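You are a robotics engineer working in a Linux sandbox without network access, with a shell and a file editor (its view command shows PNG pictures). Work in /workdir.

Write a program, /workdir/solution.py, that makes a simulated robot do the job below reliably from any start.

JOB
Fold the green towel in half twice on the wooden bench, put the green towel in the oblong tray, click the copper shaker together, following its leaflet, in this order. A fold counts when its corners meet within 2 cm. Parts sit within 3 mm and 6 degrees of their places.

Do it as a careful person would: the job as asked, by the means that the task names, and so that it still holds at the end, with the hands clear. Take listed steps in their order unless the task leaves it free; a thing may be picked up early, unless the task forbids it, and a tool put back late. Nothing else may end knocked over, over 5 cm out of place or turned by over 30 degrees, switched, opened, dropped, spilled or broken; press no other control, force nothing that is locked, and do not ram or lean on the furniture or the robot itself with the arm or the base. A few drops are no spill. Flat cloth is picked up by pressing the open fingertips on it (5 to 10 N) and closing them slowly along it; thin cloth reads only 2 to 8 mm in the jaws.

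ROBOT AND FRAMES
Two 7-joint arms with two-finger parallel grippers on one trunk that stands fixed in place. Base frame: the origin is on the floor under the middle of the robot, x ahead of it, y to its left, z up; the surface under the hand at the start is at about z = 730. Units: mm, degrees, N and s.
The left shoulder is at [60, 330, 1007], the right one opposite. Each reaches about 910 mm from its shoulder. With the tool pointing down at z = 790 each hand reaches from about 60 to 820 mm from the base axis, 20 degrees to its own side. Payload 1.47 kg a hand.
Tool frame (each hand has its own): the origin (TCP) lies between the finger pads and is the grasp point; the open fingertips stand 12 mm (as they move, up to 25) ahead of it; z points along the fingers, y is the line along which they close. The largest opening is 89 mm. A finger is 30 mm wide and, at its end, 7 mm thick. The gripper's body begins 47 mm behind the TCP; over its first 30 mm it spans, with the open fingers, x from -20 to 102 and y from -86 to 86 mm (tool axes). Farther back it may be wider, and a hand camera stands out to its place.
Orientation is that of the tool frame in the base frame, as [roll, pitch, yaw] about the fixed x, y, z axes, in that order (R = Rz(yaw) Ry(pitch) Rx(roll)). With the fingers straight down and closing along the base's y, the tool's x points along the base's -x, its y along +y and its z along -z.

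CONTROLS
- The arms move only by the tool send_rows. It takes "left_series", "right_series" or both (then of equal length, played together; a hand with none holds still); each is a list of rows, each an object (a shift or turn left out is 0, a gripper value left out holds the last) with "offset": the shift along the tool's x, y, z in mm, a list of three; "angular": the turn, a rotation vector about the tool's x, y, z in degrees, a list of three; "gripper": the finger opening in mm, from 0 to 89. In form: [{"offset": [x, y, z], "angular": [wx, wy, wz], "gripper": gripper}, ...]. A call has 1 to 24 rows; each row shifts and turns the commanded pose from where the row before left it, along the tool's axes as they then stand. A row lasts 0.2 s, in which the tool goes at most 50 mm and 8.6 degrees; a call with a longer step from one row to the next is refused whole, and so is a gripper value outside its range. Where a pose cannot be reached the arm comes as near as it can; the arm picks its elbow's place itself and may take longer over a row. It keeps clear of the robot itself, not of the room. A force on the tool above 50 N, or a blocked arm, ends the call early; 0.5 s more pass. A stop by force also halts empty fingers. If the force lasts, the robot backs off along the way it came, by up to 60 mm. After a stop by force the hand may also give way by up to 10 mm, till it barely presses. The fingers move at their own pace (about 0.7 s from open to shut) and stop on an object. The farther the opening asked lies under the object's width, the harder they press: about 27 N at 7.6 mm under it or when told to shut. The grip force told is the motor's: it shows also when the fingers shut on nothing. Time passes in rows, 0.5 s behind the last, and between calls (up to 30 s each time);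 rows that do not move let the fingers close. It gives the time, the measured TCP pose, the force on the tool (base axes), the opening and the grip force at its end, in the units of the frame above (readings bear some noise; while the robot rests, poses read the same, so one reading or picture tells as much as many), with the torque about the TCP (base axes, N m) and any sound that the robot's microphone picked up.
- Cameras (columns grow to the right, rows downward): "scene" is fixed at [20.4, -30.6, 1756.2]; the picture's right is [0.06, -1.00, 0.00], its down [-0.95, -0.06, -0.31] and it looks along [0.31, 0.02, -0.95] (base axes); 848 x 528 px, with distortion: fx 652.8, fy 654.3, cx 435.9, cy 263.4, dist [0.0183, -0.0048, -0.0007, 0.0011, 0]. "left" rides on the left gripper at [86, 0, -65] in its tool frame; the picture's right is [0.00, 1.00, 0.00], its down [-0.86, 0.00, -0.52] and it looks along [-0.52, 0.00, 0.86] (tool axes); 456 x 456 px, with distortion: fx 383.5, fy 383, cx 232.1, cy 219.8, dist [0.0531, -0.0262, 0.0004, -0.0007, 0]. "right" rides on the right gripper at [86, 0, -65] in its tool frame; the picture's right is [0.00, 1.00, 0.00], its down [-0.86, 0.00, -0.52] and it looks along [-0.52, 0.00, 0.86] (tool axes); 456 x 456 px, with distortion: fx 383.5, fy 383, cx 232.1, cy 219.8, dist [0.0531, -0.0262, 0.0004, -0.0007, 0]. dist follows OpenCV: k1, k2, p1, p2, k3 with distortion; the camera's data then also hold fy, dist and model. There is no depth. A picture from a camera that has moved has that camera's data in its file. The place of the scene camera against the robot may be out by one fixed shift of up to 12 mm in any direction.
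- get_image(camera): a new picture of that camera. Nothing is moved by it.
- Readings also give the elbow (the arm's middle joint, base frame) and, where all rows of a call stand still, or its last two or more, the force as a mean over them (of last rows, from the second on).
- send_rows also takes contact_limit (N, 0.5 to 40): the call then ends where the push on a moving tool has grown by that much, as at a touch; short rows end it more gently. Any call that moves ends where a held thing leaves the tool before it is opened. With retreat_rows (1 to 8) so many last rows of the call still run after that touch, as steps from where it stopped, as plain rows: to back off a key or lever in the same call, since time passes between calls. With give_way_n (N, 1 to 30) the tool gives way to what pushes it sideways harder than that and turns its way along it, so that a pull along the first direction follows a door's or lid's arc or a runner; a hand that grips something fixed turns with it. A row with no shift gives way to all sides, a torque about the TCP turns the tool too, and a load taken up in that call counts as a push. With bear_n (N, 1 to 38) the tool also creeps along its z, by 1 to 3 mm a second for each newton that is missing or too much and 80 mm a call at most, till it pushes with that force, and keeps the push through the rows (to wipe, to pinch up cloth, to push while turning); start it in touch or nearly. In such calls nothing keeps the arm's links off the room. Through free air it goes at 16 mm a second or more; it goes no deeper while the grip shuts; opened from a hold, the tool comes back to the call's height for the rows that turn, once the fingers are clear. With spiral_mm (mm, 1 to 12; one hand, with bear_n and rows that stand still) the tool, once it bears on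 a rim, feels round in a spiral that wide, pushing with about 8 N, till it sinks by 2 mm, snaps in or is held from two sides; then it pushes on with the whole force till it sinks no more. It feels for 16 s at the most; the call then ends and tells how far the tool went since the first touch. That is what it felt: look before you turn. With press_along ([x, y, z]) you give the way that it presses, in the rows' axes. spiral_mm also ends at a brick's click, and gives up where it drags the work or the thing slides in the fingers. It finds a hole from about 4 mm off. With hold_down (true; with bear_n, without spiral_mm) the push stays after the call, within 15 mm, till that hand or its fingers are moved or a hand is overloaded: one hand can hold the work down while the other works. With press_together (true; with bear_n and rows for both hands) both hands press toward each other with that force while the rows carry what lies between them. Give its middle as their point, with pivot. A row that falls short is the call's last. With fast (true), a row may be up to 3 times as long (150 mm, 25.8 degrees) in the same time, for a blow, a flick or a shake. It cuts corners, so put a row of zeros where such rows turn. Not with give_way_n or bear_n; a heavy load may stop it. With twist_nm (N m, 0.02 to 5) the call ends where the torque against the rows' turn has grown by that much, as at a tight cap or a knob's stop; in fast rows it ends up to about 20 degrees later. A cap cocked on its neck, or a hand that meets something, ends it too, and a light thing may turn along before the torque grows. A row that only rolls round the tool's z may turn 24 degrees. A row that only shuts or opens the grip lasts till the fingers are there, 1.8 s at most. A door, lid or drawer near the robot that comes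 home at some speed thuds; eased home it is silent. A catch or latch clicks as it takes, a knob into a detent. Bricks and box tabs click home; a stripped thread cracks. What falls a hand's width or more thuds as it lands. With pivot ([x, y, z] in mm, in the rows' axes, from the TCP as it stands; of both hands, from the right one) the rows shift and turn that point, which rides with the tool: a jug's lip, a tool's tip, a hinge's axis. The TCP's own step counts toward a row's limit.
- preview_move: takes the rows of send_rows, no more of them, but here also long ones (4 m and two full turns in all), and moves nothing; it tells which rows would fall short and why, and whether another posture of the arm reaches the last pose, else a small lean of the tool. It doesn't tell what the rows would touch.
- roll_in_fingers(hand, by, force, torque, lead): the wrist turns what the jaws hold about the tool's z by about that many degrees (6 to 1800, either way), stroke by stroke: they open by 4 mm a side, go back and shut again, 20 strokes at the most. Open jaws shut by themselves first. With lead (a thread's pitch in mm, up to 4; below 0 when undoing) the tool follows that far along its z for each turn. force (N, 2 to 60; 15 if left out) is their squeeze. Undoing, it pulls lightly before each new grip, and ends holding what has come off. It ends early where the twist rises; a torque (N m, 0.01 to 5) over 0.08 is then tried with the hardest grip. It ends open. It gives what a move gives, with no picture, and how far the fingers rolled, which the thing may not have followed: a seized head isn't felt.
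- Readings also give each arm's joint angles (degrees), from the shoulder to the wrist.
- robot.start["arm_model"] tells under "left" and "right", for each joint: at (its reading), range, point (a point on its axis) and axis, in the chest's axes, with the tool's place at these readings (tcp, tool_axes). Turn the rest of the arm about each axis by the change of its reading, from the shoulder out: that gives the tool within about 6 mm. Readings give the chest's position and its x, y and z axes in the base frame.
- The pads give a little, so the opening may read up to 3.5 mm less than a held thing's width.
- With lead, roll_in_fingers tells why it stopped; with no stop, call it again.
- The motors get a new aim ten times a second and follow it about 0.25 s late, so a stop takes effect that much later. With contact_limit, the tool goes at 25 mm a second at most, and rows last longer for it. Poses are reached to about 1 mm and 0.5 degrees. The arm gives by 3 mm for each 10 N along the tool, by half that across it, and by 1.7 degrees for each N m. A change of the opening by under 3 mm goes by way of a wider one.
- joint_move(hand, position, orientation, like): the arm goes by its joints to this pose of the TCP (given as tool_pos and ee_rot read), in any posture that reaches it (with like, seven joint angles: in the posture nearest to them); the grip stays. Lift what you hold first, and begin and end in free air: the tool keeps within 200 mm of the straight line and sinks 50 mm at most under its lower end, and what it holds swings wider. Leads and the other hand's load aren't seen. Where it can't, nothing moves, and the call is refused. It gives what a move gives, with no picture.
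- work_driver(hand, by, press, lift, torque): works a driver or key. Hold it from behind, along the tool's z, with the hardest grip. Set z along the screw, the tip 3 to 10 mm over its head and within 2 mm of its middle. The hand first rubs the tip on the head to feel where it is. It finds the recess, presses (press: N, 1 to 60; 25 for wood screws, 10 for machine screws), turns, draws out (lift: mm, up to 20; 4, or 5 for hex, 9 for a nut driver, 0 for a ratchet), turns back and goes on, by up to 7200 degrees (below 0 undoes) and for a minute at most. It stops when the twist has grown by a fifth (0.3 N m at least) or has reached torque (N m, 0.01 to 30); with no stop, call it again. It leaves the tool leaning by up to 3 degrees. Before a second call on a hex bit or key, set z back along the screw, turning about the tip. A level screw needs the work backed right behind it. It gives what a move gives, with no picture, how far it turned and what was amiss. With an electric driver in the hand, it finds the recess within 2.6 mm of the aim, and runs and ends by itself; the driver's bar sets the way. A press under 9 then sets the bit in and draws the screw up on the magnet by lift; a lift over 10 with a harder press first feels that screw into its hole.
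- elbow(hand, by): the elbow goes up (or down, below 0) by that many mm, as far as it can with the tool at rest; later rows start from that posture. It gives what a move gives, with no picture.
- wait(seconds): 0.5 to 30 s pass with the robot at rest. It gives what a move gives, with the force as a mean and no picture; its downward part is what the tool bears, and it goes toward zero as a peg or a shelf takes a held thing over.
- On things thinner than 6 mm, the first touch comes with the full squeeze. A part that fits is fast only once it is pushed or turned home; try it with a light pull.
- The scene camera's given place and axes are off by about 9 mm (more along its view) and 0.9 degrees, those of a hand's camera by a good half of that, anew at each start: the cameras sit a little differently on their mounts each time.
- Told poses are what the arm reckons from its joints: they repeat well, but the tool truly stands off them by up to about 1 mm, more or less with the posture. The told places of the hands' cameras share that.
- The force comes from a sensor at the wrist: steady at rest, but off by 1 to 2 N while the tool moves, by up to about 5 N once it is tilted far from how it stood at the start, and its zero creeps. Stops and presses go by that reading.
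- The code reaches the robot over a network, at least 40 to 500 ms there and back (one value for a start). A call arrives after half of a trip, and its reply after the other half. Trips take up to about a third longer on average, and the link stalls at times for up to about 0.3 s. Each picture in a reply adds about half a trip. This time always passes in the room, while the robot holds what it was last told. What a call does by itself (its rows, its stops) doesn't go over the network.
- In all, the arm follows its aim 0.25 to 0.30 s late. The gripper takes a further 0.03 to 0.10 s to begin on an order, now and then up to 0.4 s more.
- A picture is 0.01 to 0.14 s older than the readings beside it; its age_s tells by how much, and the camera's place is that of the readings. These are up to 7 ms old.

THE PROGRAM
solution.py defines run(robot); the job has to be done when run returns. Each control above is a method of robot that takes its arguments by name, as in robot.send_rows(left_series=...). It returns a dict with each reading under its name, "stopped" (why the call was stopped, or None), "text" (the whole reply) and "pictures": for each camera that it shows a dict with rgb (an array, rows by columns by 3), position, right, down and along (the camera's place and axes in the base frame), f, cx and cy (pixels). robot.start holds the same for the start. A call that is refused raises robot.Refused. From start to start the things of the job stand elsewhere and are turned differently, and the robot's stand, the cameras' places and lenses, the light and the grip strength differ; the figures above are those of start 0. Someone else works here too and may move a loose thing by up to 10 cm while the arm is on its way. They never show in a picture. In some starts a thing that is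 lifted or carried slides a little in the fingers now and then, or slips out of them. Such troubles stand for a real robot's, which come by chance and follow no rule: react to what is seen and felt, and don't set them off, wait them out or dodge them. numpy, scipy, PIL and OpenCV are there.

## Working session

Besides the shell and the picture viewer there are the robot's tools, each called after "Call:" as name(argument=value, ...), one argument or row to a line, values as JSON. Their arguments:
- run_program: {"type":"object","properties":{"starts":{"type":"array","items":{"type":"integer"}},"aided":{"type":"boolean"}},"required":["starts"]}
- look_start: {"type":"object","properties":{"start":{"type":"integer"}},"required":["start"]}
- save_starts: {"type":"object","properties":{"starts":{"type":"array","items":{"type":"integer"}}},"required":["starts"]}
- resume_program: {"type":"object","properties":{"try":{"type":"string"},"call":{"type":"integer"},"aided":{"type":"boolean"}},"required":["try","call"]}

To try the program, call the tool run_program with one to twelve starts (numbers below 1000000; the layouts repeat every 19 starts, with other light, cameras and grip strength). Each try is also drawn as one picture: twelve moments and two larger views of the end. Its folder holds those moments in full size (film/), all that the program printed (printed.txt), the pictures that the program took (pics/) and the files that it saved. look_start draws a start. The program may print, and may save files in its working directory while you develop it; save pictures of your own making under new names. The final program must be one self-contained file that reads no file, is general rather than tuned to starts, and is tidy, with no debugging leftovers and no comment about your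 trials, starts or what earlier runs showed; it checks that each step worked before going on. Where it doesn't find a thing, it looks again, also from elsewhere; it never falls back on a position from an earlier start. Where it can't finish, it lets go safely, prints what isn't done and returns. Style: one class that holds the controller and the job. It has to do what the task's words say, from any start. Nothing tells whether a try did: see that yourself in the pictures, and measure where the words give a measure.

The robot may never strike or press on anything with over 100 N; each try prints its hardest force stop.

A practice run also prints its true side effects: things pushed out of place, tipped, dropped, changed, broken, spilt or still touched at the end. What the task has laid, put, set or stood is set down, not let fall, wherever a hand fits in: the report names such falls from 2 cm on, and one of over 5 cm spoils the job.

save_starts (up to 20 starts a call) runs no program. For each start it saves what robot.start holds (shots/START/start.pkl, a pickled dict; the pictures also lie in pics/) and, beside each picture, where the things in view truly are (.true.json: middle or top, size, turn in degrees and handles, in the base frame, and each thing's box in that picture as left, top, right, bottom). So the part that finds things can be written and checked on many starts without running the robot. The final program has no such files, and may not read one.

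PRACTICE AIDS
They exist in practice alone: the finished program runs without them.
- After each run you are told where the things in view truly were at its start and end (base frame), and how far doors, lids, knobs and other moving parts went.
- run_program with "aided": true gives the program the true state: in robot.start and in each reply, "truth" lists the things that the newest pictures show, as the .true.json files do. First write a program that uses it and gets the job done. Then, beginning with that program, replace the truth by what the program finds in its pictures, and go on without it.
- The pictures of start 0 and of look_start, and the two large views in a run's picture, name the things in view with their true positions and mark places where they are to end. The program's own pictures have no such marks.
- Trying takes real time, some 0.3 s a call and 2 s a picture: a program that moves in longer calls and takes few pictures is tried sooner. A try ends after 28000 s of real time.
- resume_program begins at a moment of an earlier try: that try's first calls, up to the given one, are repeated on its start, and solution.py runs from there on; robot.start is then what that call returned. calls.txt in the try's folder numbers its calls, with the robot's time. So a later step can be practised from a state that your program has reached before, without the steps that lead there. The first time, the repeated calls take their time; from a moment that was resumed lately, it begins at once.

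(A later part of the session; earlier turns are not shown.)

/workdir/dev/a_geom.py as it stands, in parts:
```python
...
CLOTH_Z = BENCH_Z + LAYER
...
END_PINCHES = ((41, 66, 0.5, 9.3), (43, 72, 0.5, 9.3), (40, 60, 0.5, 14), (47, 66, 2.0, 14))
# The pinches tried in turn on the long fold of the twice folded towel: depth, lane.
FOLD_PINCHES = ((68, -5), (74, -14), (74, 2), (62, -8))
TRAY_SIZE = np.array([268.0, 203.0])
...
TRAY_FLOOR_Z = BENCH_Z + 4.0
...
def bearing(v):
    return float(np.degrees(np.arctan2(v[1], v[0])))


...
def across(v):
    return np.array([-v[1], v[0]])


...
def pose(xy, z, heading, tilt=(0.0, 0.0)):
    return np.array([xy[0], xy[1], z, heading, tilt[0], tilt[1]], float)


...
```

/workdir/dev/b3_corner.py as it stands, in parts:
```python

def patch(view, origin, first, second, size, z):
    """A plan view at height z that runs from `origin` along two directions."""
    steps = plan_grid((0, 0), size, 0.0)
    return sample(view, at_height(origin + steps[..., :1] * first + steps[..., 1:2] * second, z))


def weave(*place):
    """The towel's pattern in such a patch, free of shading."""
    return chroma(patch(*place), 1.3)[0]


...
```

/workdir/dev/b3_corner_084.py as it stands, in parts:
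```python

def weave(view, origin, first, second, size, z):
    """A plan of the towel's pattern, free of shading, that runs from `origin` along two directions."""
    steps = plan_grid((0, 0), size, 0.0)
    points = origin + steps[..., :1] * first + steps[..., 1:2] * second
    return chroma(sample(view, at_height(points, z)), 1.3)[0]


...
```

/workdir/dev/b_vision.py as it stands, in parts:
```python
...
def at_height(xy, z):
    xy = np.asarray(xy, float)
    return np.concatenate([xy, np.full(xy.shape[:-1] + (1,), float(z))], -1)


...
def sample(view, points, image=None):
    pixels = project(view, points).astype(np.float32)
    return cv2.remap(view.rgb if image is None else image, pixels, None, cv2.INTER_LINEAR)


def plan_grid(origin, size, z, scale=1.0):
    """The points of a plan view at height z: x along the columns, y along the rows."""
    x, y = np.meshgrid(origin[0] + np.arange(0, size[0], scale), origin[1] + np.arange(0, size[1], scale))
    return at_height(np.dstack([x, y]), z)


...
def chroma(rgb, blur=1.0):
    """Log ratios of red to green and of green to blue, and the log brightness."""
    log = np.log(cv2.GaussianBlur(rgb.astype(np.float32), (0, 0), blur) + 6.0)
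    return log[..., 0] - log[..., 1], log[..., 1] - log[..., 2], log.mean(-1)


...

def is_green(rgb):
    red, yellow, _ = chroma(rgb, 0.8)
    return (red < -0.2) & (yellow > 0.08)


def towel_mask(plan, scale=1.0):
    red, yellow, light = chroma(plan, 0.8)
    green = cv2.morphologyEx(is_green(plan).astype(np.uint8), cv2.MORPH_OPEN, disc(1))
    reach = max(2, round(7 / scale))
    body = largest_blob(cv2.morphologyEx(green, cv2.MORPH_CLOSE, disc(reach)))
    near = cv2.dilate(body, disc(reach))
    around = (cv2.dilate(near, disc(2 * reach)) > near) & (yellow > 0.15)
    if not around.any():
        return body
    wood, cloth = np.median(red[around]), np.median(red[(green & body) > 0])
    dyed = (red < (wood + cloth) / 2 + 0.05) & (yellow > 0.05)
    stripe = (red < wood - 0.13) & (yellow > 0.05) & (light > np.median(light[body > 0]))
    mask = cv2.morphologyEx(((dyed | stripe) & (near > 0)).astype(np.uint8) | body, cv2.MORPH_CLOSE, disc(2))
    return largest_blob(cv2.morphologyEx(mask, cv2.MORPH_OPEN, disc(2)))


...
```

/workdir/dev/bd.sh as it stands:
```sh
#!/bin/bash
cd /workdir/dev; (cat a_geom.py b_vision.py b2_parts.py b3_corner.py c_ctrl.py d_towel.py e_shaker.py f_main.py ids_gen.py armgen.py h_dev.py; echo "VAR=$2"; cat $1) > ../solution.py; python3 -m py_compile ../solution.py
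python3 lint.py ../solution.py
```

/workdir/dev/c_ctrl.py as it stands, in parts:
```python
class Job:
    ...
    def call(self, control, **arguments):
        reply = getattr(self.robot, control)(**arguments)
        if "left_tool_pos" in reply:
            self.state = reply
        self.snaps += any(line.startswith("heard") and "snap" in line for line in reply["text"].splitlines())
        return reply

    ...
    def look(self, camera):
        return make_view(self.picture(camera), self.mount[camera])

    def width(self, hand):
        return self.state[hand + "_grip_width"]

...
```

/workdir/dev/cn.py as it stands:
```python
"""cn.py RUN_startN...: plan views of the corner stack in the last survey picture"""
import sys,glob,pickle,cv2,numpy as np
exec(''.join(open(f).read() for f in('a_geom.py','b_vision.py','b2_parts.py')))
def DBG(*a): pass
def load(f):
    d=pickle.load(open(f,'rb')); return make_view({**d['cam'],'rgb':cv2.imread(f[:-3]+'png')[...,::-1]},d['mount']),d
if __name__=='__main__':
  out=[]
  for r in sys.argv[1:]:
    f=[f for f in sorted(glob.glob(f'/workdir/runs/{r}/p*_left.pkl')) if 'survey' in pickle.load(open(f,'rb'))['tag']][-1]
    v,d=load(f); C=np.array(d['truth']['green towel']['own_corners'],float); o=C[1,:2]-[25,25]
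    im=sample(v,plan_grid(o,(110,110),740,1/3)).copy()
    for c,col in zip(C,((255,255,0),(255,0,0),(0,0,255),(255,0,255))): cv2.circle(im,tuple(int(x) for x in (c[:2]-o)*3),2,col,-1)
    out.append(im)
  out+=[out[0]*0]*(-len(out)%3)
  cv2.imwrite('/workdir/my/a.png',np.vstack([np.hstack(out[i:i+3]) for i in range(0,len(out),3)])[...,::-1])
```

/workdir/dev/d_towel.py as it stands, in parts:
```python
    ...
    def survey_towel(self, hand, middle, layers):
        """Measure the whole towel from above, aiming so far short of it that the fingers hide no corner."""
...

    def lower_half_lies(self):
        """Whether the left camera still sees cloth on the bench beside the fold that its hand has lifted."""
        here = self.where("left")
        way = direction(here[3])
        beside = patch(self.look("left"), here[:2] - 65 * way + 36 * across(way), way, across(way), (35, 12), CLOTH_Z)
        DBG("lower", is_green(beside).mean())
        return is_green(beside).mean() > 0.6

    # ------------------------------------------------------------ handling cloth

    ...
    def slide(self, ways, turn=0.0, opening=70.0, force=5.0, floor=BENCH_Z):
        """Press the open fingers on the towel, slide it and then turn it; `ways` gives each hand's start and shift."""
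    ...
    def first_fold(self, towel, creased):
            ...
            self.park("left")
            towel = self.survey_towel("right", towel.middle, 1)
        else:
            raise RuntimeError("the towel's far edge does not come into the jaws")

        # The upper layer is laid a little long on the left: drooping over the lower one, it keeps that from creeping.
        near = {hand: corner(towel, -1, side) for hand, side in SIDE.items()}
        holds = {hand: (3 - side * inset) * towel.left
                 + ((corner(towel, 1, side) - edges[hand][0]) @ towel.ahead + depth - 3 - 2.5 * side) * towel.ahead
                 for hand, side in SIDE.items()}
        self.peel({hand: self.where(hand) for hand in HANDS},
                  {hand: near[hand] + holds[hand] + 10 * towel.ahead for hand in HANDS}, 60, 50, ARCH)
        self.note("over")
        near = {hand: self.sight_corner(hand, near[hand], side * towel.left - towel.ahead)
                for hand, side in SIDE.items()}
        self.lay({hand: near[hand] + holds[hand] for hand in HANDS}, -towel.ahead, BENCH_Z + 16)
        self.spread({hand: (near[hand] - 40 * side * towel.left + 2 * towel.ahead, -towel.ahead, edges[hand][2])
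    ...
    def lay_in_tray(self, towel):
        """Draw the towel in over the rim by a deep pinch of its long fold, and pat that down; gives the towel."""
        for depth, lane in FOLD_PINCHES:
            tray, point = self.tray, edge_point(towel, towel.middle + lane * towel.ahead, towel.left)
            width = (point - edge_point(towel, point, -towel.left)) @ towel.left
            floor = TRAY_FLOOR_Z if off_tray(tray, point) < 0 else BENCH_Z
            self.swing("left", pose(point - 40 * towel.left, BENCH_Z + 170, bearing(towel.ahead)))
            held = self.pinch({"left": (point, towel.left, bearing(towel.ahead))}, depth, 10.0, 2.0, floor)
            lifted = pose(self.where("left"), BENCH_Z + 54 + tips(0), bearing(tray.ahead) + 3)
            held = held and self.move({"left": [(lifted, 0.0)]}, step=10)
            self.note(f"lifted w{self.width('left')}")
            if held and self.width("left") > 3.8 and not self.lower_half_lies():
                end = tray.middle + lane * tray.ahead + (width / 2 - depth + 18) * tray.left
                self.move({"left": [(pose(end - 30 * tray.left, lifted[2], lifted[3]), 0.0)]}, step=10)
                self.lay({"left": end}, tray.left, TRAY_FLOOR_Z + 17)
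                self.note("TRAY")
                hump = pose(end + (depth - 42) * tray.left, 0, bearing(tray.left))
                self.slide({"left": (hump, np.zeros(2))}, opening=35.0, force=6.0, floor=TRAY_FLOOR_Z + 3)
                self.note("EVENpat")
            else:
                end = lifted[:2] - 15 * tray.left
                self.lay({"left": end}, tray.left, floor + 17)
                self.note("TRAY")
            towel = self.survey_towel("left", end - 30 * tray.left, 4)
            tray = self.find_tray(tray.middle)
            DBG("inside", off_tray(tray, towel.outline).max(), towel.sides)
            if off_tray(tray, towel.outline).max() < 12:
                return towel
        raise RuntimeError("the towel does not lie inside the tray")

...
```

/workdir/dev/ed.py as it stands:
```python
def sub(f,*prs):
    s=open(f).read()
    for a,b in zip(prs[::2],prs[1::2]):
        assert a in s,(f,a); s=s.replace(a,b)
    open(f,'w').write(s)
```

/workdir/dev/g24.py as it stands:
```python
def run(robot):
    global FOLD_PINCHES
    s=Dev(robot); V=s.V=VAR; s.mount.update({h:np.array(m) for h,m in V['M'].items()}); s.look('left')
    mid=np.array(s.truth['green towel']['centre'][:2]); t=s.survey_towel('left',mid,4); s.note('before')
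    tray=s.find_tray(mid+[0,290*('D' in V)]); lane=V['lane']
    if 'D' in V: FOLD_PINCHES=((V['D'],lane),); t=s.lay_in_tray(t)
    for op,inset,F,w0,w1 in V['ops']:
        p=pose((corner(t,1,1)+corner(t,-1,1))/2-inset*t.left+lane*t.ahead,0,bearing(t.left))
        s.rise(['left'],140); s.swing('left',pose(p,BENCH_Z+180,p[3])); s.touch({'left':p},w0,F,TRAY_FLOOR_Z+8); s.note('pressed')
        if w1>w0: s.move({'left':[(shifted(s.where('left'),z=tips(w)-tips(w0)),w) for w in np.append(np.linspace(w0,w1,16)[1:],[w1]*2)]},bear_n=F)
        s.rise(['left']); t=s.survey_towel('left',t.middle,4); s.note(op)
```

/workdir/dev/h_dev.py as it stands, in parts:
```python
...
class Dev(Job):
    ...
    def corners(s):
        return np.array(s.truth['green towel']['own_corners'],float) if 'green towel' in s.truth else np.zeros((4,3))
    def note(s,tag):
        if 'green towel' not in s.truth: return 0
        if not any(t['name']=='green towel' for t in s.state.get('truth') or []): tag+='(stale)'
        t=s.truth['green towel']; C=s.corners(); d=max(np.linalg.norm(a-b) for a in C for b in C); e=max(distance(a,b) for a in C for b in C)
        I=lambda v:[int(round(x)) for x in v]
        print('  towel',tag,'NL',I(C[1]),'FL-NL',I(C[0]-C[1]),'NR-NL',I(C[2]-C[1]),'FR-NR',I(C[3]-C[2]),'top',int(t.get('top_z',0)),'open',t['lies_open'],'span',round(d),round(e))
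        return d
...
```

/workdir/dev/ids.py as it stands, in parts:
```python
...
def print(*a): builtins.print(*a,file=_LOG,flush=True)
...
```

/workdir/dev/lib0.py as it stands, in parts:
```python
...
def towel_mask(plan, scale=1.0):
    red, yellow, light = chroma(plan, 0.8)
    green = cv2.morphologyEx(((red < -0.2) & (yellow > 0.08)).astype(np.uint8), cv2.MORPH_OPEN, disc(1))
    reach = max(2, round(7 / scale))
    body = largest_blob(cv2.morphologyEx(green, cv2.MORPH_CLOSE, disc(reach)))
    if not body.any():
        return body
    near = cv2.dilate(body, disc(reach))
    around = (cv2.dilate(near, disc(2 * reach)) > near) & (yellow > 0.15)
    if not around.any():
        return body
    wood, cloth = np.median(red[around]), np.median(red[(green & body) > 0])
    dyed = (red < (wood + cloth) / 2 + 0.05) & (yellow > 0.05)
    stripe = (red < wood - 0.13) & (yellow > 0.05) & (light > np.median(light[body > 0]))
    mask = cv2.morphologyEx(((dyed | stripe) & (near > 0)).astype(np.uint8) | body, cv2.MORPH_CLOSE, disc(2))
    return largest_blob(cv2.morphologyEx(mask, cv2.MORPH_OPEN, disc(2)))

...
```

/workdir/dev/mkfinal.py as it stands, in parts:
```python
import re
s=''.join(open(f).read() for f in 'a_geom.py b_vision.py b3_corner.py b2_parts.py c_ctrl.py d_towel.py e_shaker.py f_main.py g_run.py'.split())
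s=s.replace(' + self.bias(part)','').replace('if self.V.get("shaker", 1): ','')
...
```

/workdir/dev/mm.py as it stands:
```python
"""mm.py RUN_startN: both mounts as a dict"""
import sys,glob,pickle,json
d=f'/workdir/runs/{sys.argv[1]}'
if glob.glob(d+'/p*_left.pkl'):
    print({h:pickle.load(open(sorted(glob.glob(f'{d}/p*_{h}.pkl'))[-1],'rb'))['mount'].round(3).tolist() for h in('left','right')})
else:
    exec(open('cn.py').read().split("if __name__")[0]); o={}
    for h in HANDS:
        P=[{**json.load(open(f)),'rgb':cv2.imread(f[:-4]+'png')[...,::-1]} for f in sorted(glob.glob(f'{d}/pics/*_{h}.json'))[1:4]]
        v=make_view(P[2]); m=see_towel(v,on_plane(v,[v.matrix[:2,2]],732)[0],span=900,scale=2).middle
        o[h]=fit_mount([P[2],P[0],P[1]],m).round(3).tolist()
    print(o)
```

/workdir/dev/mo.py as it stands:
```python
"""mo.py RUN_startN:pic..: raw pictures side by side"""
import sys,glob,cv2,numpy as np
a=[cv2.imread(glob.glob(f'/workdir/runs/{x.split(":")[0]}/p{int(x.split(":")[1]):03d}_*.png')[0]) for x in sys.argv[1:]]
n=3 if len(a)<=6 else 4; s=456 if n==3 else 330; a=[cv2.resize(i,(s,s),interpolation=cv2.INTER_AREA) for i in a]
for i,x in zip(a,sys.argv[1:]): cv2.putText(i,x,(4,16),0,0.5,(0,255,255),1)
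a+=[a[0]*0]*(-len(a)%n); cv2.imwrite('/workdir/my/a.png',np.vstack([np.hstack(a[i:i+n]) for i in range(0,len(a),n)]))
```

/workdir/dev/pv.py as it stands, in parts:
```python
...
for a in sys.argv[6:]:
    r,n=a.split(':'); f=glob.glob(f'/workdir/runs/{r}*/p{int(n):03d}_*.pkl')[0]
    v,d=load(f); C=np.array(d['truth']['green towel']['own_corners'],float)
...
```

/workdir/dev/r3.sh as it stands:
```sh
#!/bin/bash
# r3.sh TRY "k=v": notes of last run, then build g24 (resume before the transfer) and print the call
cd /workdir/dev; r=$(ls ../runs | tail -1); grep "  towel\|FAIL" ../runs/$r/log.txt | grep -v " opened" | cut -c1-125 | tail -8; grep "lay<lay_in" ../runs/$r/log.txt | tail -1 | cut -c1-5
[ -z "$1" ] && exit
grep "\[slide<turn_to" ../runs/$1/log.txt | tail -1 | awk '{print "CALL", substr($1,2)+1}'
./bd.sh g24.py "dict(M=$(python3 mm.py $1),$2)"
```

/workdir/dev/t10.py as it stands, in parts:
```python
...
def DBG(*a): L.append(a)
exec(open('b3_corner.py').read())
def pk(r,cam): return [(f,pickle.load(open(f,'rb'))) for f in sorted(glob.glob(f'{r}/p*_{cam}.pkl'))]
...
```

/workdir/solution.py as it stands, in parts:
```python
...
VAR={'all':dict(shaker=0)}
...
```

View /workdir/my/a.png

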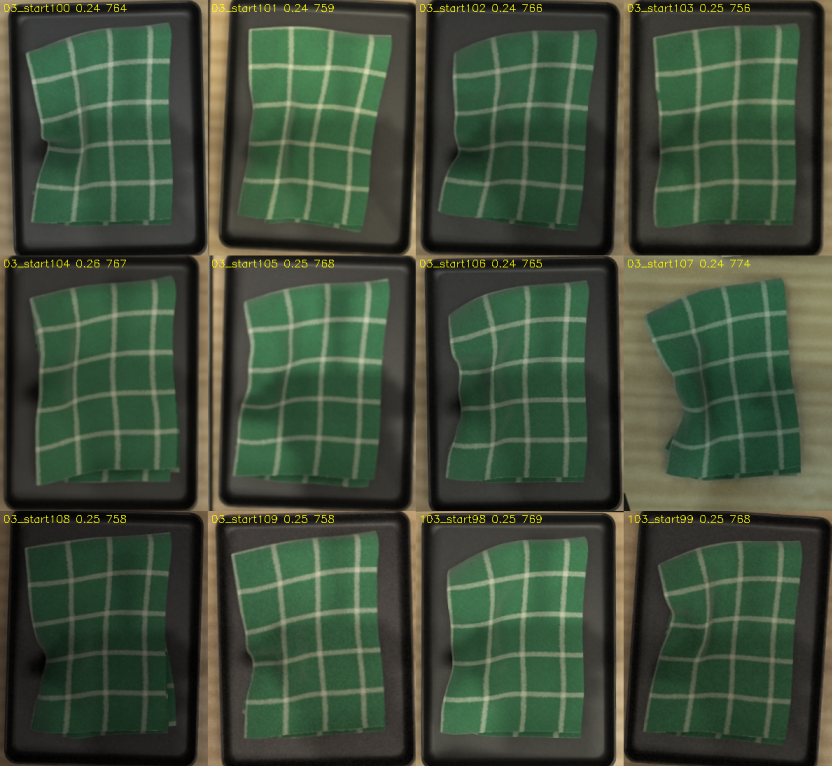

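```bash
cd /workdir/dev; cat > t16.py <<'P'
import sys
exec(open('cn.py').read().split("if __name__")[0]); exec(open('b3_corner.py').read())
for r in sys.argv[1:]:
 for d in sorted(glob.glob(f'/workdir/runs/{r}*')):
  L=[l.split() for l in open(d+'/log.txt') if 'PIC' in l]
  for i,l in enumerate(L):
    if 'lower_half' not in l[3]: continue
    v,k=load(f'{d}/{l[2]}.pkl'); st=k['state']; here=np.array(st['left_tool_pos'][:2]); way=Rotation.from_euler('xyz',st['left_ee_rot'],degrees=True).as_matrix()[:2,0]
    P=lambda a,b,s:chroma(patch(v,here+a*way+b*across(way),way,across(way),s,CLOTH_Z))
    r_,y_,l_=P(-65,36,(35,12)); w=P(-65,95,(35,12))[0]; c=P(-10,-45,(50,15))[0]
    p=[x for x in L[:i] if 'survey' in x[3]]
    if p:
        v2,k2=load(f'{d}/{p[-1][2]}.pkl'); pl=sample(v2,plan_grid(np.array(k2['truth']['green towel']['centre'][:2])-130,(260,260),736)); m=towel_mask(pl); R=chroma(pl)[0]; e=(np.median(R[m>0]),np.median(R[m==0]))
    else: e=(0,0)
    print(d[-12:],l[2],'patch',np.percentile(r_,[10,40,60,90]).round(2),'wood %.2f cloth %.2f'%(np.median(w),np.median(c)),'| survey cloth %.2f wood %.2f'%e)
P
python3 t16.py 096 10; python3 mo.py 096_start69:3 $(for k in 107 106 109; do echo 103_start$k:$(grep lower_half ../runs/103_start$k/log.txt | head -1 | awk '{print substr($3,2,3)}'); done); python3 -c "
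import cv2;a=cv2.imread('/workdir/my/a.png');import numpy as np;a=np.hstack([a[:456],a[456:,:456]]);cv2.imwrite('/workdir/my/a.png',cv2.resize(a,None,fx=.65,fy=.65,interpolation=cv2.INTER_AREA))"
```

```text
/096_start69 p003_left patch [-0.37 -0.33 -0.31 -0.08] wood 0.19 cloth -0.18 | survey cloth 0.00 wood 0.00
/096_start69 p006_left patch [-0.23 -0.    0.17  0.19] wood 0.19 cloth -0.31 | survey cloth -0.45 wood 0.19
/100_start87 p004_left patch [-0.35  0.06  0.16  0.18] wood 0.19 cloth -0.25 | survey cloth -0.50 wood 0.16
/101_start69 p004_left patch [-0.29  0.05  0.19  0.2 ] wood 0.19 cloth -0.20 | survey cloth -0.47 wood 0.19
/102_start25 p004_left patch [-0.25  0.17  0.18  0.19] wood 0.20 cloth -0.41 | survey cloth -0.48 wood 0.18
103_start100 p022_left patch [0.09 0.1  0.11 0.12] wood 0.13 cloth -0.25 | survey cloth -0.54 wood 0.11
103_start101 p023_left patch [0.14 0.15 0.16 0.17] wood 0.16 cloth -0.42 | survey cloth -0.50 wood 0.15
103_start102 p022_left patch [0.11 0.12 0.13 0.14] wood 0.13 cloth -0.21 | survey cloth -0.54 wood 0.12
103_start103 p023_left patch [0.12 0.14 0.15 0.16] wood 0.14 cloth -0.29 | survey cloth -0.52 wood 0.14
103_start104 p027_left patch [-0.09 -0.05  0.13  0.17] wood 0.16 cloth -0.32 | survey cloth -0.50 wood 0.15
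103_start105 p026_left patch [-0.11  0.11  0.14  0.15] wood 0.17 cloth -0.28 | survey cloth -0.51 wood 0.13
103_start106 p022_left patch [-0.41 -0.21 -0.01  0.13] wood 0.14 cloth -0.30 | survey cloth -0.56 wood 0.12
103_start107 p024_left patch [-0.7  -0.65 -0.61 -0.48] wood 0.02 cloth -0.54 | survey cloth -0.66 wood 0.02
103_start107 p027_left patch [-0.72 -0.69 -0.68 -0.63] wood -0.10 cloth -0.33 | survey cloth -0.63 wood 0.02
103_start107 p030_left patch [-0.75 -0.72 -0.71 -0.69] wood -0.22 cloth -0.39 | survey cloth -0.64 wood 0.02
103_start107 p033_left patch [-0.75 -0.72 -0.71 -0.68] wood -0.00 cloth -0.48 | survey cloth -0.63 wood 0.02
103_start108 p023_left patch [-0.19  0.16  0.18  0.19] wood 0.18 cloth -0.37 | survey cloth -0.53 wood 0.17
103_start109 p022_left patch [-0.3   0.11  0.18  0.2 ] wood 0.18 cloth -0.21 | survey cloth -0.47 wood 0.18
/103_start98 p023_left patch [-0.22  0.14  0.14  0.16] wood 0.14 cloth -0.28 | survey cloth -0.51 wood 0.14
/103_start99 p024_left patch [0.15 0.17 0.17 0.19] wood 0.20 cloth -0.25 | survey cloth -0.50 wood 0.17
```

View /workdir/my/a.png

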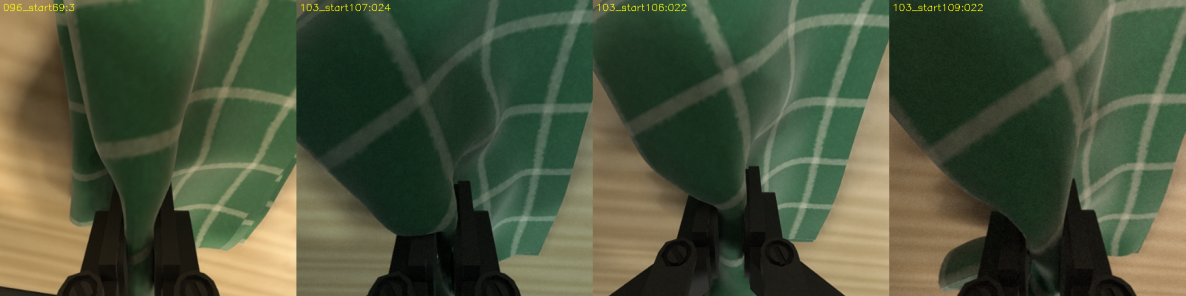

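```bash
cd /workdir/dev; python3 - <<'P'
from ed import sub
s=open('d_towel.py').read()
a=s.index('    def lower_half_lies'); b=s.index('    # ------------------------------------------------------------ handling cloth')
open('d_towel.py','w').write(s[:a]+s[b:])
sub('d_towel.py','for depth, lane in FOLD_PINCHES','for depth, lane, thinnest in FOLD_PINCHES','self.width("left") > 3.8 and not self.lower_half_lies()','self.width("left") > thinnest','end = lifted[:2] - 15 * tray.left','end = lifted[:2] + 10 * tray.left',
 'depth - 3 - 2.5 * side','depth - 3.5 - 3 * side')
sub('a_geom.py','depth, lane.\n','depth, lane, least thickness in the jaws.\n','((68, -5), (74, -14), (74, 2), (62, -8))','((68, -5, 5.3), (73, -9, 3.8), (75, 0, 3.8), (64, -8, 3.8))')
sub('b_vision.py','''def is_green(rgb):
    red, yellow, _ = chroma(rgb, 0.8)
    return (red < -0.2) & (yellow > 0.08)


''','','is_green(plan).astype','((red < -0.2) & (yellow > 0.08)).astype')
sub('b3_corner.py','''def patch(view, origin, first, second, size, z):
    """A plan view at height z that runs from `origin` along two directions."""
    steps = plan_grid((0, 0), size, 0.0)
    return sample(view, at_height(origin + steps[..., :1] * first + steps[..., 1:2] * second, z))


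def weave(*place):
    """The towel's pattern in such a patch, free of shading."""
    return chroma(patch(*place), 1.3)[0]
''','''def weave(view, origin, first, second, size, z):
    """A plan of the towel's pattern, free of shading, that runs from `origin` along two directions."""
    steps = plan_grid((0, 0), size, 0.0)
    points = origin + steps[..., :1] * first + steps[..., 1:2] * second
    return chroma(sample(view, at_height(points, z)), 1.3)[0]
''')
sub('g24.py',"if 'D' in V: FOLD_PINCHES=((V['D'],lane),); t=s.lay_in_tray(t)","if 'D' in V: t=s.lay_in_tray(t)")
P
sed -i 's/tail -8/tail -10/' r3.sh; ./r3.sh 103_start104 "D=1,lane=-5,ops=[]" | tail -1; grep "\[slide<turn_to" ../runs/103_start105/log.txt | tail -1 | cut -c1-8;  grep "\[slide<lay_in" ../runs/057_start30/log.txt | tail -1 | cut -c1-8
```

```text
CALL 124
#140 [sl
#92 [sli
```

Call:
resume_program(
  try="103_start104",
  call=124,
  aided=true,
)

```text
start 104: the program ran to its end; ended at 288 s after 26 calls; force stops 0; side effects: none; picture: runs/104_start104/film.png
truly, at the start (base frame, mm): green towel middle [534.0, 84.0, 731.0], its own corners [[697.0, 295.0, 731.0], [397.0, 305.0, 731.0], [378.0, -117.0, 731.0], [678.0, -127.0, 732.0]], 100% lying open; wooden bench top [649.0, -201.0, 730.0], turned 90.0 degrees; shaker boot middle [574.0, -214.0, 739.0], turned 88.0 degrees; shaker tin middle [545.0, -310.0, 774.0], turned -145.0 degrees; strainer middle [430.0, -239.0, 737.0], turned 93.0 degrees; shaker dome middle [692.0, -240.0, 751.0], turned 143.0 degrees; shaker cap middle [414.0, -318.0, 739.0], turned 138.0 degrees; blue box inner wall middle [528.0, -401.0, 731.0], turned to 0.0 degrees (shut 90.0, open 0.0); blue box wall top middle [528.0,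 -428.0, 731.0], turned to -0.0 degrees (shut 90.0, open 0.0); blue box front wall middle [528.0, -455.0, 731.0], turned to -0.0 degrees (shut 90.0, open 0.0); brandy middle [712.0, -379.0, 739.0], turned -90.0 degrees; blue box left front ear middle [644.0, -454.0, 731.0], turned to -0.0 degrees (shut 90.0, open 0.0); blue box right front ear middle [413.0, -454.0, 731.0], turned to -0.0 degrees (shut 90.0, open 0.0); curacao middle [712.0, -484.0, 739.0], turned -90.0 degrees; blue box middle [528.0, -566.0, 731.0], turned -180.0 degrees; blue box left side middle [644.0, -566.0, 731.0], turned to 0.0 degrees (shut 90.0, open 0.0)
truly, at the end (base frame, mm): green towel middle [556.0, 400.0, 741.0], its own corners [[452.0, 343.0, 737.0], [462.0, 314.0, 735.0], [458.0, 342.0, 741.0], [449.0, 346.0, 740.0]], 27% lying open; wooden bench top [649.0, -201.0, 730.0], turned 90.0 degrees; tray top [559.0, 409.0, 734.0], turned -90.0 degrees; shaker boot middle [574.0, -214.0, 739.0], turned 88.0 degrees; shaker tin middle [545.0, -310.0, 774.0], turned -145.0 degrees; strainer middle [430.0, -239.0, 737.0], turned 93.0 degrees; shaker dome middle [692.0, -240.0, 751.0], turned 143.0 degrees; shaker cap middle [414.0, -318.0, 739.0], turned 138.0 degrees; blue box right front ear middle [413.0, -454.0, 731.0], turned to -0.0 degrees (shut 90.0, open 0.0); blue box right side middle [413.0, -566.0, 731.0], turned to 0.0 degrees (shut 90.0, open 0.0); oblong tray middle [559.0, 409.0, 740.0], turned -90.0 degrees; blue box front wall middle [528.0, -455.0, 731.0], turned to -0.0 degrees (shut 90.0, open 0.0); blue box wall top middle [528.0, -428.0, 731.0], turned to -0.0 degrees (shut 90.0, open 0.0); blue box right back ear middle [413.0, -676.0, 731.0], turned to 0.0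 degrees (shut 90.0, open 0.0); ring handle middle [505.0, 630.0, 760.0], turned 90.0 degrees; blue box inner wall middle [528.0, -401.0, 731.0], turned to 0.0 degrees (shut 90.0, open 0.0)
truly, parts that move: blue box inner wall turns from 90 (shut) to 0 (open) degrees: 0 at the start, 0 to 0 on the way, 0 at the end; blue box wall top turns from 90 (shut) to 0 (open) degrees: -0 at the start, -0 to -0 on the way, -0 at the end; blue box front wall turns from 90 (shut) to 0 (open) degrees: -0 at the start, -0 to -0 on the way, -0 at the end; blue box left front ear turns from 90 (shut) to 0 (open) degrees: -0 at the start, -0 to -0 on the way, -0 at the end; blue box right front ear turns from 90 (shut) to 0 (open) degrees: -0 at the start, -0 to -0 on the way, -0 at the end; blue box left side turns from 90 (shut) to 0 (open) degrees: 0 at the start, 0 to 0 on the way, 0 at the end; blue box right side turns from 90 (shut) to 0 (open) degrees: 0 at the start, 0 to 0 on the way, 0 at the end; blue box back wall turns from 90 (shut) to 0 (open) degrees: -0 at the start, -0 to -0 on the way, -0 at the end
```

```bash
cd /workdir/dev; ./r3.sh;  ./bd.sh g24.py "dict(M=$(python3 mm.py 057_start30),D=1,lane=-5,ops=[])"
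```

```text
  towel before NL [458, 51, 731] FL-NL [-1, -3, 2] NR-NL [12, -5, 6] FR-NR [-15, 0, 0] top 752 open 0.28 span 15 15
  towel pinched w[9.6] NL [461, 54, 731] FL-NL [-2, -4, 2] NR-NL [11, -9, 11] FR-NR [-14, 3, -5] top 786 open 0.21 span 18 14
  towel lifted w9.2 NL [460, 49, 731] FL-NL [-2, 1, 1] NR-NL [11, -1, 5] FR-NR [-14, 4, 0] top 825 open 0.2 span 15 15
  towel down NL [461, 314, 735] FL-NL [-6, 28, 2] NR-NL [8, 28, 7] FR-NR [-16, 5, 0] top 799 open 0.24 span 35 34
  towel TRAY NL [461, 314, 735] FL-NL [-6, 28, 2] NR-NL [7, 29, 8] FR-NR [-16, 4, -3] top 791 open 0.26 span 35 34
  towel slid ((0.0, 0.0)) NL [462, 314, 735] FL-NL [-10, 29, 2] NR-NL [-4, 28, 6] FR-NR [-9, 4, -1] top 768 open 0.27 span 35
  towel EVENpat NL [462, 314, 735] FL-NL [-10, 29, 2] NR-NL [-4, 28, 6] FR-NR [-9, 4, -1] top 768 open 0.27 span 35 35
#15 [
```

Call:
resume_program(
  try="057_start30",
  call=93,
  aided=true,
)

```text
start 30: the program ran to its end; ended at 279 s after 39 calls; force stops 0; side effects: none; picture: runs/105_start30/film.png
truly, at the start (base frame, mm): green towel middle [455.0, 79.0, 731.0], its own corners [[613.0, 294.0, 731.0], [312.0, 297.0, 731.0], [304.0, -126.0, 731.0], [604.0, -129.0, 732.0]], 100% lying open; wooden bench top [549.0, -201.0, 730.0], turned 90.0 degrees; tray top [468.0, 415.0, 734.0], turned -89.0 degrees; shaker boot middle [399.0, -235.0, 739.0], turned 20.0 degrees; shaker tin middle [576.0, -190.0, 774.0], turned -179.0 degrees; strainer middle [301.0, -185.0, 737.0], turned -153.0 degrees; shaker dome middle [519.0, -306.0, 751.0], turned 52.0 degrees; shaker cap middle [339.0, -308.0, 739.0], turned 168.0 degrees; blue box inner wall middle [428.0, -401.0, 731.0], turned to 0.0 degrees (shut 90.0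, open 0.0); blue box wall top middle [428.0, -428.0, 731.0], turned to -0.0 degrees (shut 90.0, open 0.0); blue box front wall middle [428.0, -455.0, 731.0], turned to -0.0 degrees (shut 90.0, open 0.0); brandy middle [612.0, -380.0, 739.0], turned -90.0 degrees; blue box left front ear middle [544.0, -454.0, 731.0], turned to -0.0 degrees (shut 90.0, open 0.0); curacao middle [612.0, -485.0, 739.0], turned -90.0 degrees; oblong tray middle [468.0, 415.0, 740.0], turned -89.0 degrees; blue box middle [428.0, -566.0, 731.0], turned -180.0 degrees
truly, at the end (base frame, mm): green towel middle [466.0, 413.0, 743.0], its own corners [[363.0, 354.0, 736.0], [370.0, 353.0, 735.0], [366.0, 348.0, 740.0], [358.0, 350.0, 738.0]], 25% lying open; wooden bench top [549.0, -201.0, 730.0], turned 90.0 degrees; tray top [468.0, 417.0, 734.0], turned -89.0 degrees; shaker boot middle [399.0, -235.0, 739.0], turned 20.0 degrees; shaker tin middle [576.0, -190.0, 774.0], turned -179.0 degrees; strainer middle [301.0, -185.0, 737.0], turned -153.0 degrees; shaker dome middle [519.0, -306.0, 751.0], turned 52.0 degrees; shaker cap middle [339.0, -308.0, 739.0], turned 168.0 degrees; blue box right front ear middle [313.0, -454.0, 731.0], turned to -0.0 degrees (shut 90.0, open 0.0); blue box right side middle [313.0, -566.0, 731.0], turned to 0.0 degrees (shut 90.0, open 0.0); blue box front wall middle [428.0, -455.0, 731.0], turned to -0.0 degrees (shut 90.0, open 0.0); blue box wall top middle [428.0, -428.0, 731.0], turned to -0.0 degrees (shut 90.0, open 0.0); blue box inner wall middle [428.0, -401.0, 731.0], turned to 0.0 degrees (shut 90.0, open 0.0); oblong tray middle [468.0, 417.0, 740.0], turned -89.0 degrees; blue box middle [428.0, -566.0, 731.0], turned -180.0 degrees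; blue box right back ear middle [313.0, -676.0, 731.0], turned to 0.0 degrees (shut 90.0, open 0.0)
truly, parts that move: blue box inner wall turns from 90 (shut) to 0 (open) degrees: 0 at the start, 0 to 0 on the way, 0 at the end; blue box wall top turns from 90 (shut) to 0 (open) degrees: -0 at the start, -0 to -0 on the way, -0 at the end; blue box front wall turns from 90 (shut) to 0 (open) degrees: -0 at the start, -0 to -0 on the way, -0 at the end; blue box left front ear turns from 90 (shut) to 0 (open) degrees: -0 at the start, -0 to -0 on the way, -0 at the end; blue box left side turns from 90 (shut) to 0 (open) degrees: 0 at the start, 0 to 0 on the way, 0 at the end; blue box right side turns from 90 (shut) to 0 (open) degrees: 0 at the start, 0 to 0 on the way, 0 at the end; blue box right back ear turns from 90 (shut) to 0 (open) degrees: 0 at the start, 0 to 0 on the way, 0 at the end; blue box back wall turns from 90 (shut) to 0 (open) degrees: -0 at the start, -0 to -0 on the way, -0 at the end
```

```bash
cd /workdir/dev; ./r3.sh
```

```text
  towel pinched w[7.0] NL [386, 50, 731] FL-NL [-3, 1, 2] NR-NL [-2, -2, 6] FR-NR [-8, 0, -2] top 781 open 0.21 span 11 10
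  towel lifted w5.2 NL [379, 76, 731] FL-NL [-4, 1, 1] NR-NL [-2, -2, 6] FR-NR [-10, 1, -3] top 819 open 0.17 span 12 12
  towel down NL [380, 75, 731] FL-NL [-4, 1, 2] NR-NL [-3, -1, 6] FR-NR [-9, 0, -3] top 787 open 0.2 span 12 12
  towel TRAY NL [380, 75, 731] FL-NL [-4, 1, 2] NR-NL [-3, -1, 6] FR-NR [-9, 1, -2] top 780 open 0.25 span 13 12
  towel pinched w[6.7] NL [382, 76, 731] FL-NL [-5, 1, 2] NR-NL [-3, -4, 7] FR-NR [-9, 3, -3] top 795 open 0.2 span 13 12
  towel lifted w5.5 NL [377, 91, 731] FL-NL [-4, 1, 1] NR-NL [-2, -4, 5] FR-NR [-9, 3, -2] top 839 open 0.17 span 11 11
  towel down NL [370, 353, 735] FL-NL [-5, 10, 1] NR-NL [-3, 7, 5] FR-NR [-9, 1, -2] top 808 open 0.2 span 15 14
  towel TRAY NL [370, 353, 735] FL-NL [-6, 10, 2] NR-NL [-4, 7, 7] FR-NR [-9, 2, -3] top 797 open 0.23 span 16 16
  towel slid ((0.0, 0.0)) NL [370, 353, 735] FL-NL [-7, 1, 1] NR-NL [-4, -5, 5] FR-NR [-8, 2, -2] top 768 open 0.25 span 13 1
  towel EVENpat NL [370, 353, 735] FL-NL [-7, 1, 1] NR-NL [-4, -5, 5] FR-NR [-8, 2, -2] top 768 open 0.25 span 13 12
#28 [
```

```bash
cd /workdir/dev; cat > g25.py <<'P'
def run(robot):
    s=Dev(robot); V=s.V=VAR; s.mount.update({h:np.array(m) for h,m in V['M'].items()}); s.look('left')
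    mid=np.array(s.truth['green towel']['centre'][:2]); t=s.survey_towel('left',mid,4); s.note('before')
    for c,dx,dy,hd,w,F,sx,sy in V['ops']:
        p=pose(s.corners()[c,:2]+dx*t.ahead+dy*t.left,0,bearing(t.ahead)+hd)
        s.slide({'left':(p,sx*t.ahead+sy*t.left)},opening=w,force=F,floor=TRAY_FLOOR_Z); t=s.survey_towel('left',mid,4)
P
./bd.sh g25.py "dict(M=$(python3 mm.py 103_start104),ops=[(1,20,6,0,0,4,0,20)])"
```

```text
(no output)
```

Call:
resume_program(
  try="104_start104",
  call=26,
  aided=true,
)

```text
start 104: the program ran to its end; ended at 102 s after 63 calls; force stops 3, the hardest at 53 N; side effects: none; picture: runs/106_start104/film.png
truly, at the start (base frame, mm): green towel middle [534.0, 84.0, 731.0], its own corners [[697.0, 295.0, 731.0], [397.0, 305.0, 731.0], [378.0, -117.0, 731.0], [678.0, -127.0, 732.0]], 100% lying open; wooden bench top [649.0, -201.0, 730.0], turned 90.0 degrees; shaker boot middle [574.0, -214.0, 739.0], turned 88.0 degrees; shaker tin middle [545.0, -310.0, 774.0], turned -145.0 degrees; strainer middle [430.0, -239.0, 737.0], turned 93.0 degrees; shaker dome middle [692.0, -240.0, 751.0], turned 143.0 degrees; shaker cap middle [414.0, -318.0, 739.0], turned 138.0 degrees; blue box inner wall middle [528.0, -401.0, 731.0], turned to 0.0 degrees (shut 90.0, open 0.0); blue box wall top middle [528.0, -428.0, 731.0], turned to -0.0 degrees (shut 90.0, open 0.0); blue box front wall middle [528.0, -455.0, 731.0], turned to -0.0 degrees (shut 90.0, open 0.0); brandy middle [712.0, -379.0, 739.0], turned -90.0 degrees; blue box left front ear middle [644.0, -454.0, 731.0], turned to -0.0 degrees (shut 90.0, open 0.0); blue box right front ear middle [413.0, -454.0, 731.0], turned to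 -0.0 degrees (shut 90.0, open 0.0); curacao middle [712.0, -484.0, 739.0], turned -90.0 degrees; blue box middle [528.0, -566.0, 731.0], turned -180.0 degrees; blue box left side middle [644.0, -566.0, 731.0], turned to 0.0 degrees (shut 90.0, open 0.0)
truly, at the end (base frame, mm): green towel middle [534.0, 84.0, 731.0], its own corners [[697.0, 295.0, 731.0], [397.0, 305.0, 731.0], [378.0, -117.0, 731.0], [678.0, -127.0, 732.0]], 100% lying open; wooden bench top [649.0, -201.0, 730.0], turned 90.0 degrees; tray top [559.0, 409.0, 734.0], turned -90.0 degrees; shaker boot middle [574.0, -214.0, 739.0], turned 88.0 degrees; shaker tin middle [545.0, -310.0, 774.0], turned -145.0 degrees; strainer middle [430.0, -239.0, 737.0], turned 93.0 degrees; shaker dome middle [692.0, -240.0, 751.0], turned 143.0 degrees; shaker cap middle [414.0, -318.0, 739.0], turned 138.0 degrees
truly, parts that move: blue box inner wall turns from 90 (shut) to 0 (open) degrees: 0 at the start, 0 to 0 on the way, 0 at the end; blue box wall top turns from 90 (shut) to 0 (open) degrees: -0 at the start, -0 to -0 on the way, -0 at the end; blue box front wall turns from 90 (shut) to 0 (open) degrees: -0 at the start, -0 to -0 on the way, -0 at the end; blue box left front ear turns from 90 (shut) to 0 (open) degrees: -0 at the start, -0 to -0 on the way, -0 at the end; blue box right front ear turns from 90 (shut) to 0 (open) degrees: -0 at the start, -0 to -0 on the way, -0 at the end; blue box left side turns from 90 (shut) to 0 (open) degrees: 0 at the start, 0 to 0 on the way, 0 at the end; blue box right side turns from 90 (shut) to 0 (open) degrees: 0 at the start, 0 to 0 on the way, 0 at the end; blue box back wall turns from 90 (shut) to 0 (open) degrees: -0 at the start, -0 to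 -0 on the way, -0 at the end
```

```bash
cd /workdir/dev; ./r3.sh; ./bd.sh g25.py "dict(M=$(python3 mm.py 103_start104),ops=[(2,25,28,90,10,9,0,-22)])"
```

```text
  towel before NL [397, 305, 731] FL-NL [300, -10, 0] NR-NL [-19, -422, 0] FR-NR [300, -10, 1] top 732 open 1.0 span 521 521
  towel slid ((1.0, 20.0)) NL [397, 305, 731] FL-NL [300, -10, 0] NR-NL [-19, -422, 0] FR-NR [300, -10, 1] top 732 open 1.0 s
```

Call:
resume_program(
  try="104_start104",
  call=26,
  aided=true,
)

```text
start 104: the program ran to its end; ended at 93 s after 59 calls; force stops 3, the hardest at 52 N; side effects: none; picture: runs/107_start104/film.png
truly, at the start (base frame, mm): green towel middle [534.0, 84.0, 731.0], its own corners [[697.0, 295.0, 731.0], [397.0, 305.0, 731.0], [378.0, -117.0, 731.0], [678.0, -127.0, 732.0]], 100% lying open; wooden bench top [649.0, -201.0, 730.0], turned 90.0 degrees; shaker boot middle [574.0, -214.0, 739.0], turned 88.0 degrees; shaker tin middle [545.0, -310.0, 774.0], turned -145.0 degrees; strainer middle [430.0, -239.0, 737.0], turned 93.0 degrees; shaker dome middle [692.0, -240.0, 751.0], turned 143.0 degrees; shaker cap middle [414.0, -318.0, 739.0], turned 138.0 degrees; blue box inner wall middle [528.0, -401.0, 731.0], turned to 0.0 degrees (shut 90.0, open 0.0); blue box wall top middle [528.0, -428.0, 731.0], turned to -0.0 degrees (shut 90.0, open 0.0); blue box front wall middle [528.0, -455.0, 731.0], turned to -0.0 degrees (shut 90.0, open 0.0); brandy middle [712.0, -379.0, 739.0], turned -90.0 degrees; blue box left front ear middle [644.0, -454.0, 731.0], turned to -0.0 degrees (shut 90.0, open 0.0); blue box right front ear middle [413.0, -454.0, 731.0], turned to -0.0 degrees (shut 90.0, open 0.0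); curacao middle [712.0, -484.0, 739.0], turned -90.0 degrees; blue box middle [528.0, -566.0, 731.0], turned -180.0 degrees; blue box left side middle [644.0, -566.0, 731.0], turned to 0.0 degrees (shut 90.0, open 0.0)
truly, at the end (base frame, mm): green towel middle [534.0, 84.0, 731.0], its own corners [[697.0, 295.0, 731.0], [397.0, 305.0, 731.0], [378.0, -117.0, 731.0], [678.0, -127.0, 732.0]], 100% lying open; wooden bench top [649.0, -201.0, 730.0], turned 90.0 degrees; tray top [559.0, 409.0, 734.0], turned -90.0 degrees; shaker boot middle [574.0, -214.0, 739.0], turned 88.0 degrees; shaker tin middle [545.0, -310.0, 774.0], turned -145.0 degrees; strainer middle [430.0, -239.0, 737.0], turned 93.0 degrees; shaker dome middle [692.0, -240.0, 751.0], turned 143.0 degrees; shaker cap middle [414.0, -318.0, 739.0], turned 138.0 degrees
truly, parts that move: blue box inner wall turns from 90 (shut) to 0 (open) degrees: 0 at the start, 0 to 0 on the way, 0 at the end; blue box wall top turns from 90 (shut) to 0 (open) degrees: -0 at the start, -0 to -0 on the way, -0 at the end; blue box front wall turns from 90 (shut) to 0 (open) degrees: -0 at the start, -0 to -0 on the way, -0 at the end; blue box left front ear turns from 90 (shut) to 0 (open) degrees: -0 at the start, -0 to -0 on the way, -0 at the end; blue box right front ear turns from 90 (shut) to 0 (open) degrees: -0 at the start, -0 to -0 on the way, -0 at the end; blue box left side turns from 90 (shut) to 0 (open) degrees: 0 at the start, 0 to 0 on the way, 0 at the end
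```

```bash
cd /workdir/dev; ./r3.sh; python3 mo.py 106_start104:2 106_start104:3 107_start104:3; python3 -c "
import cv2;a=cv2.imread('/workdir/my/a.png');cv2.imwrite('/workdir/my/a.png',cv2.resize(a,None,fx=.8,fy=.8,interpolation=cv2.INTER_AREA))"
```

```text
  towel before NL [397, 305, 731] FL-NL [300, -10, 0] NR-NL [-19, -422, 0] FR-NR [300, -10, 1] top 732 open 1.0 span 521 521
  towel slid ((-1.0, -22.0)) NL [397, 305, 731] FL-NL [300, -10, 0] NR-NL [-19, -422, 0] FR-NR [300, -10, 1] top 732 open 1.0
```

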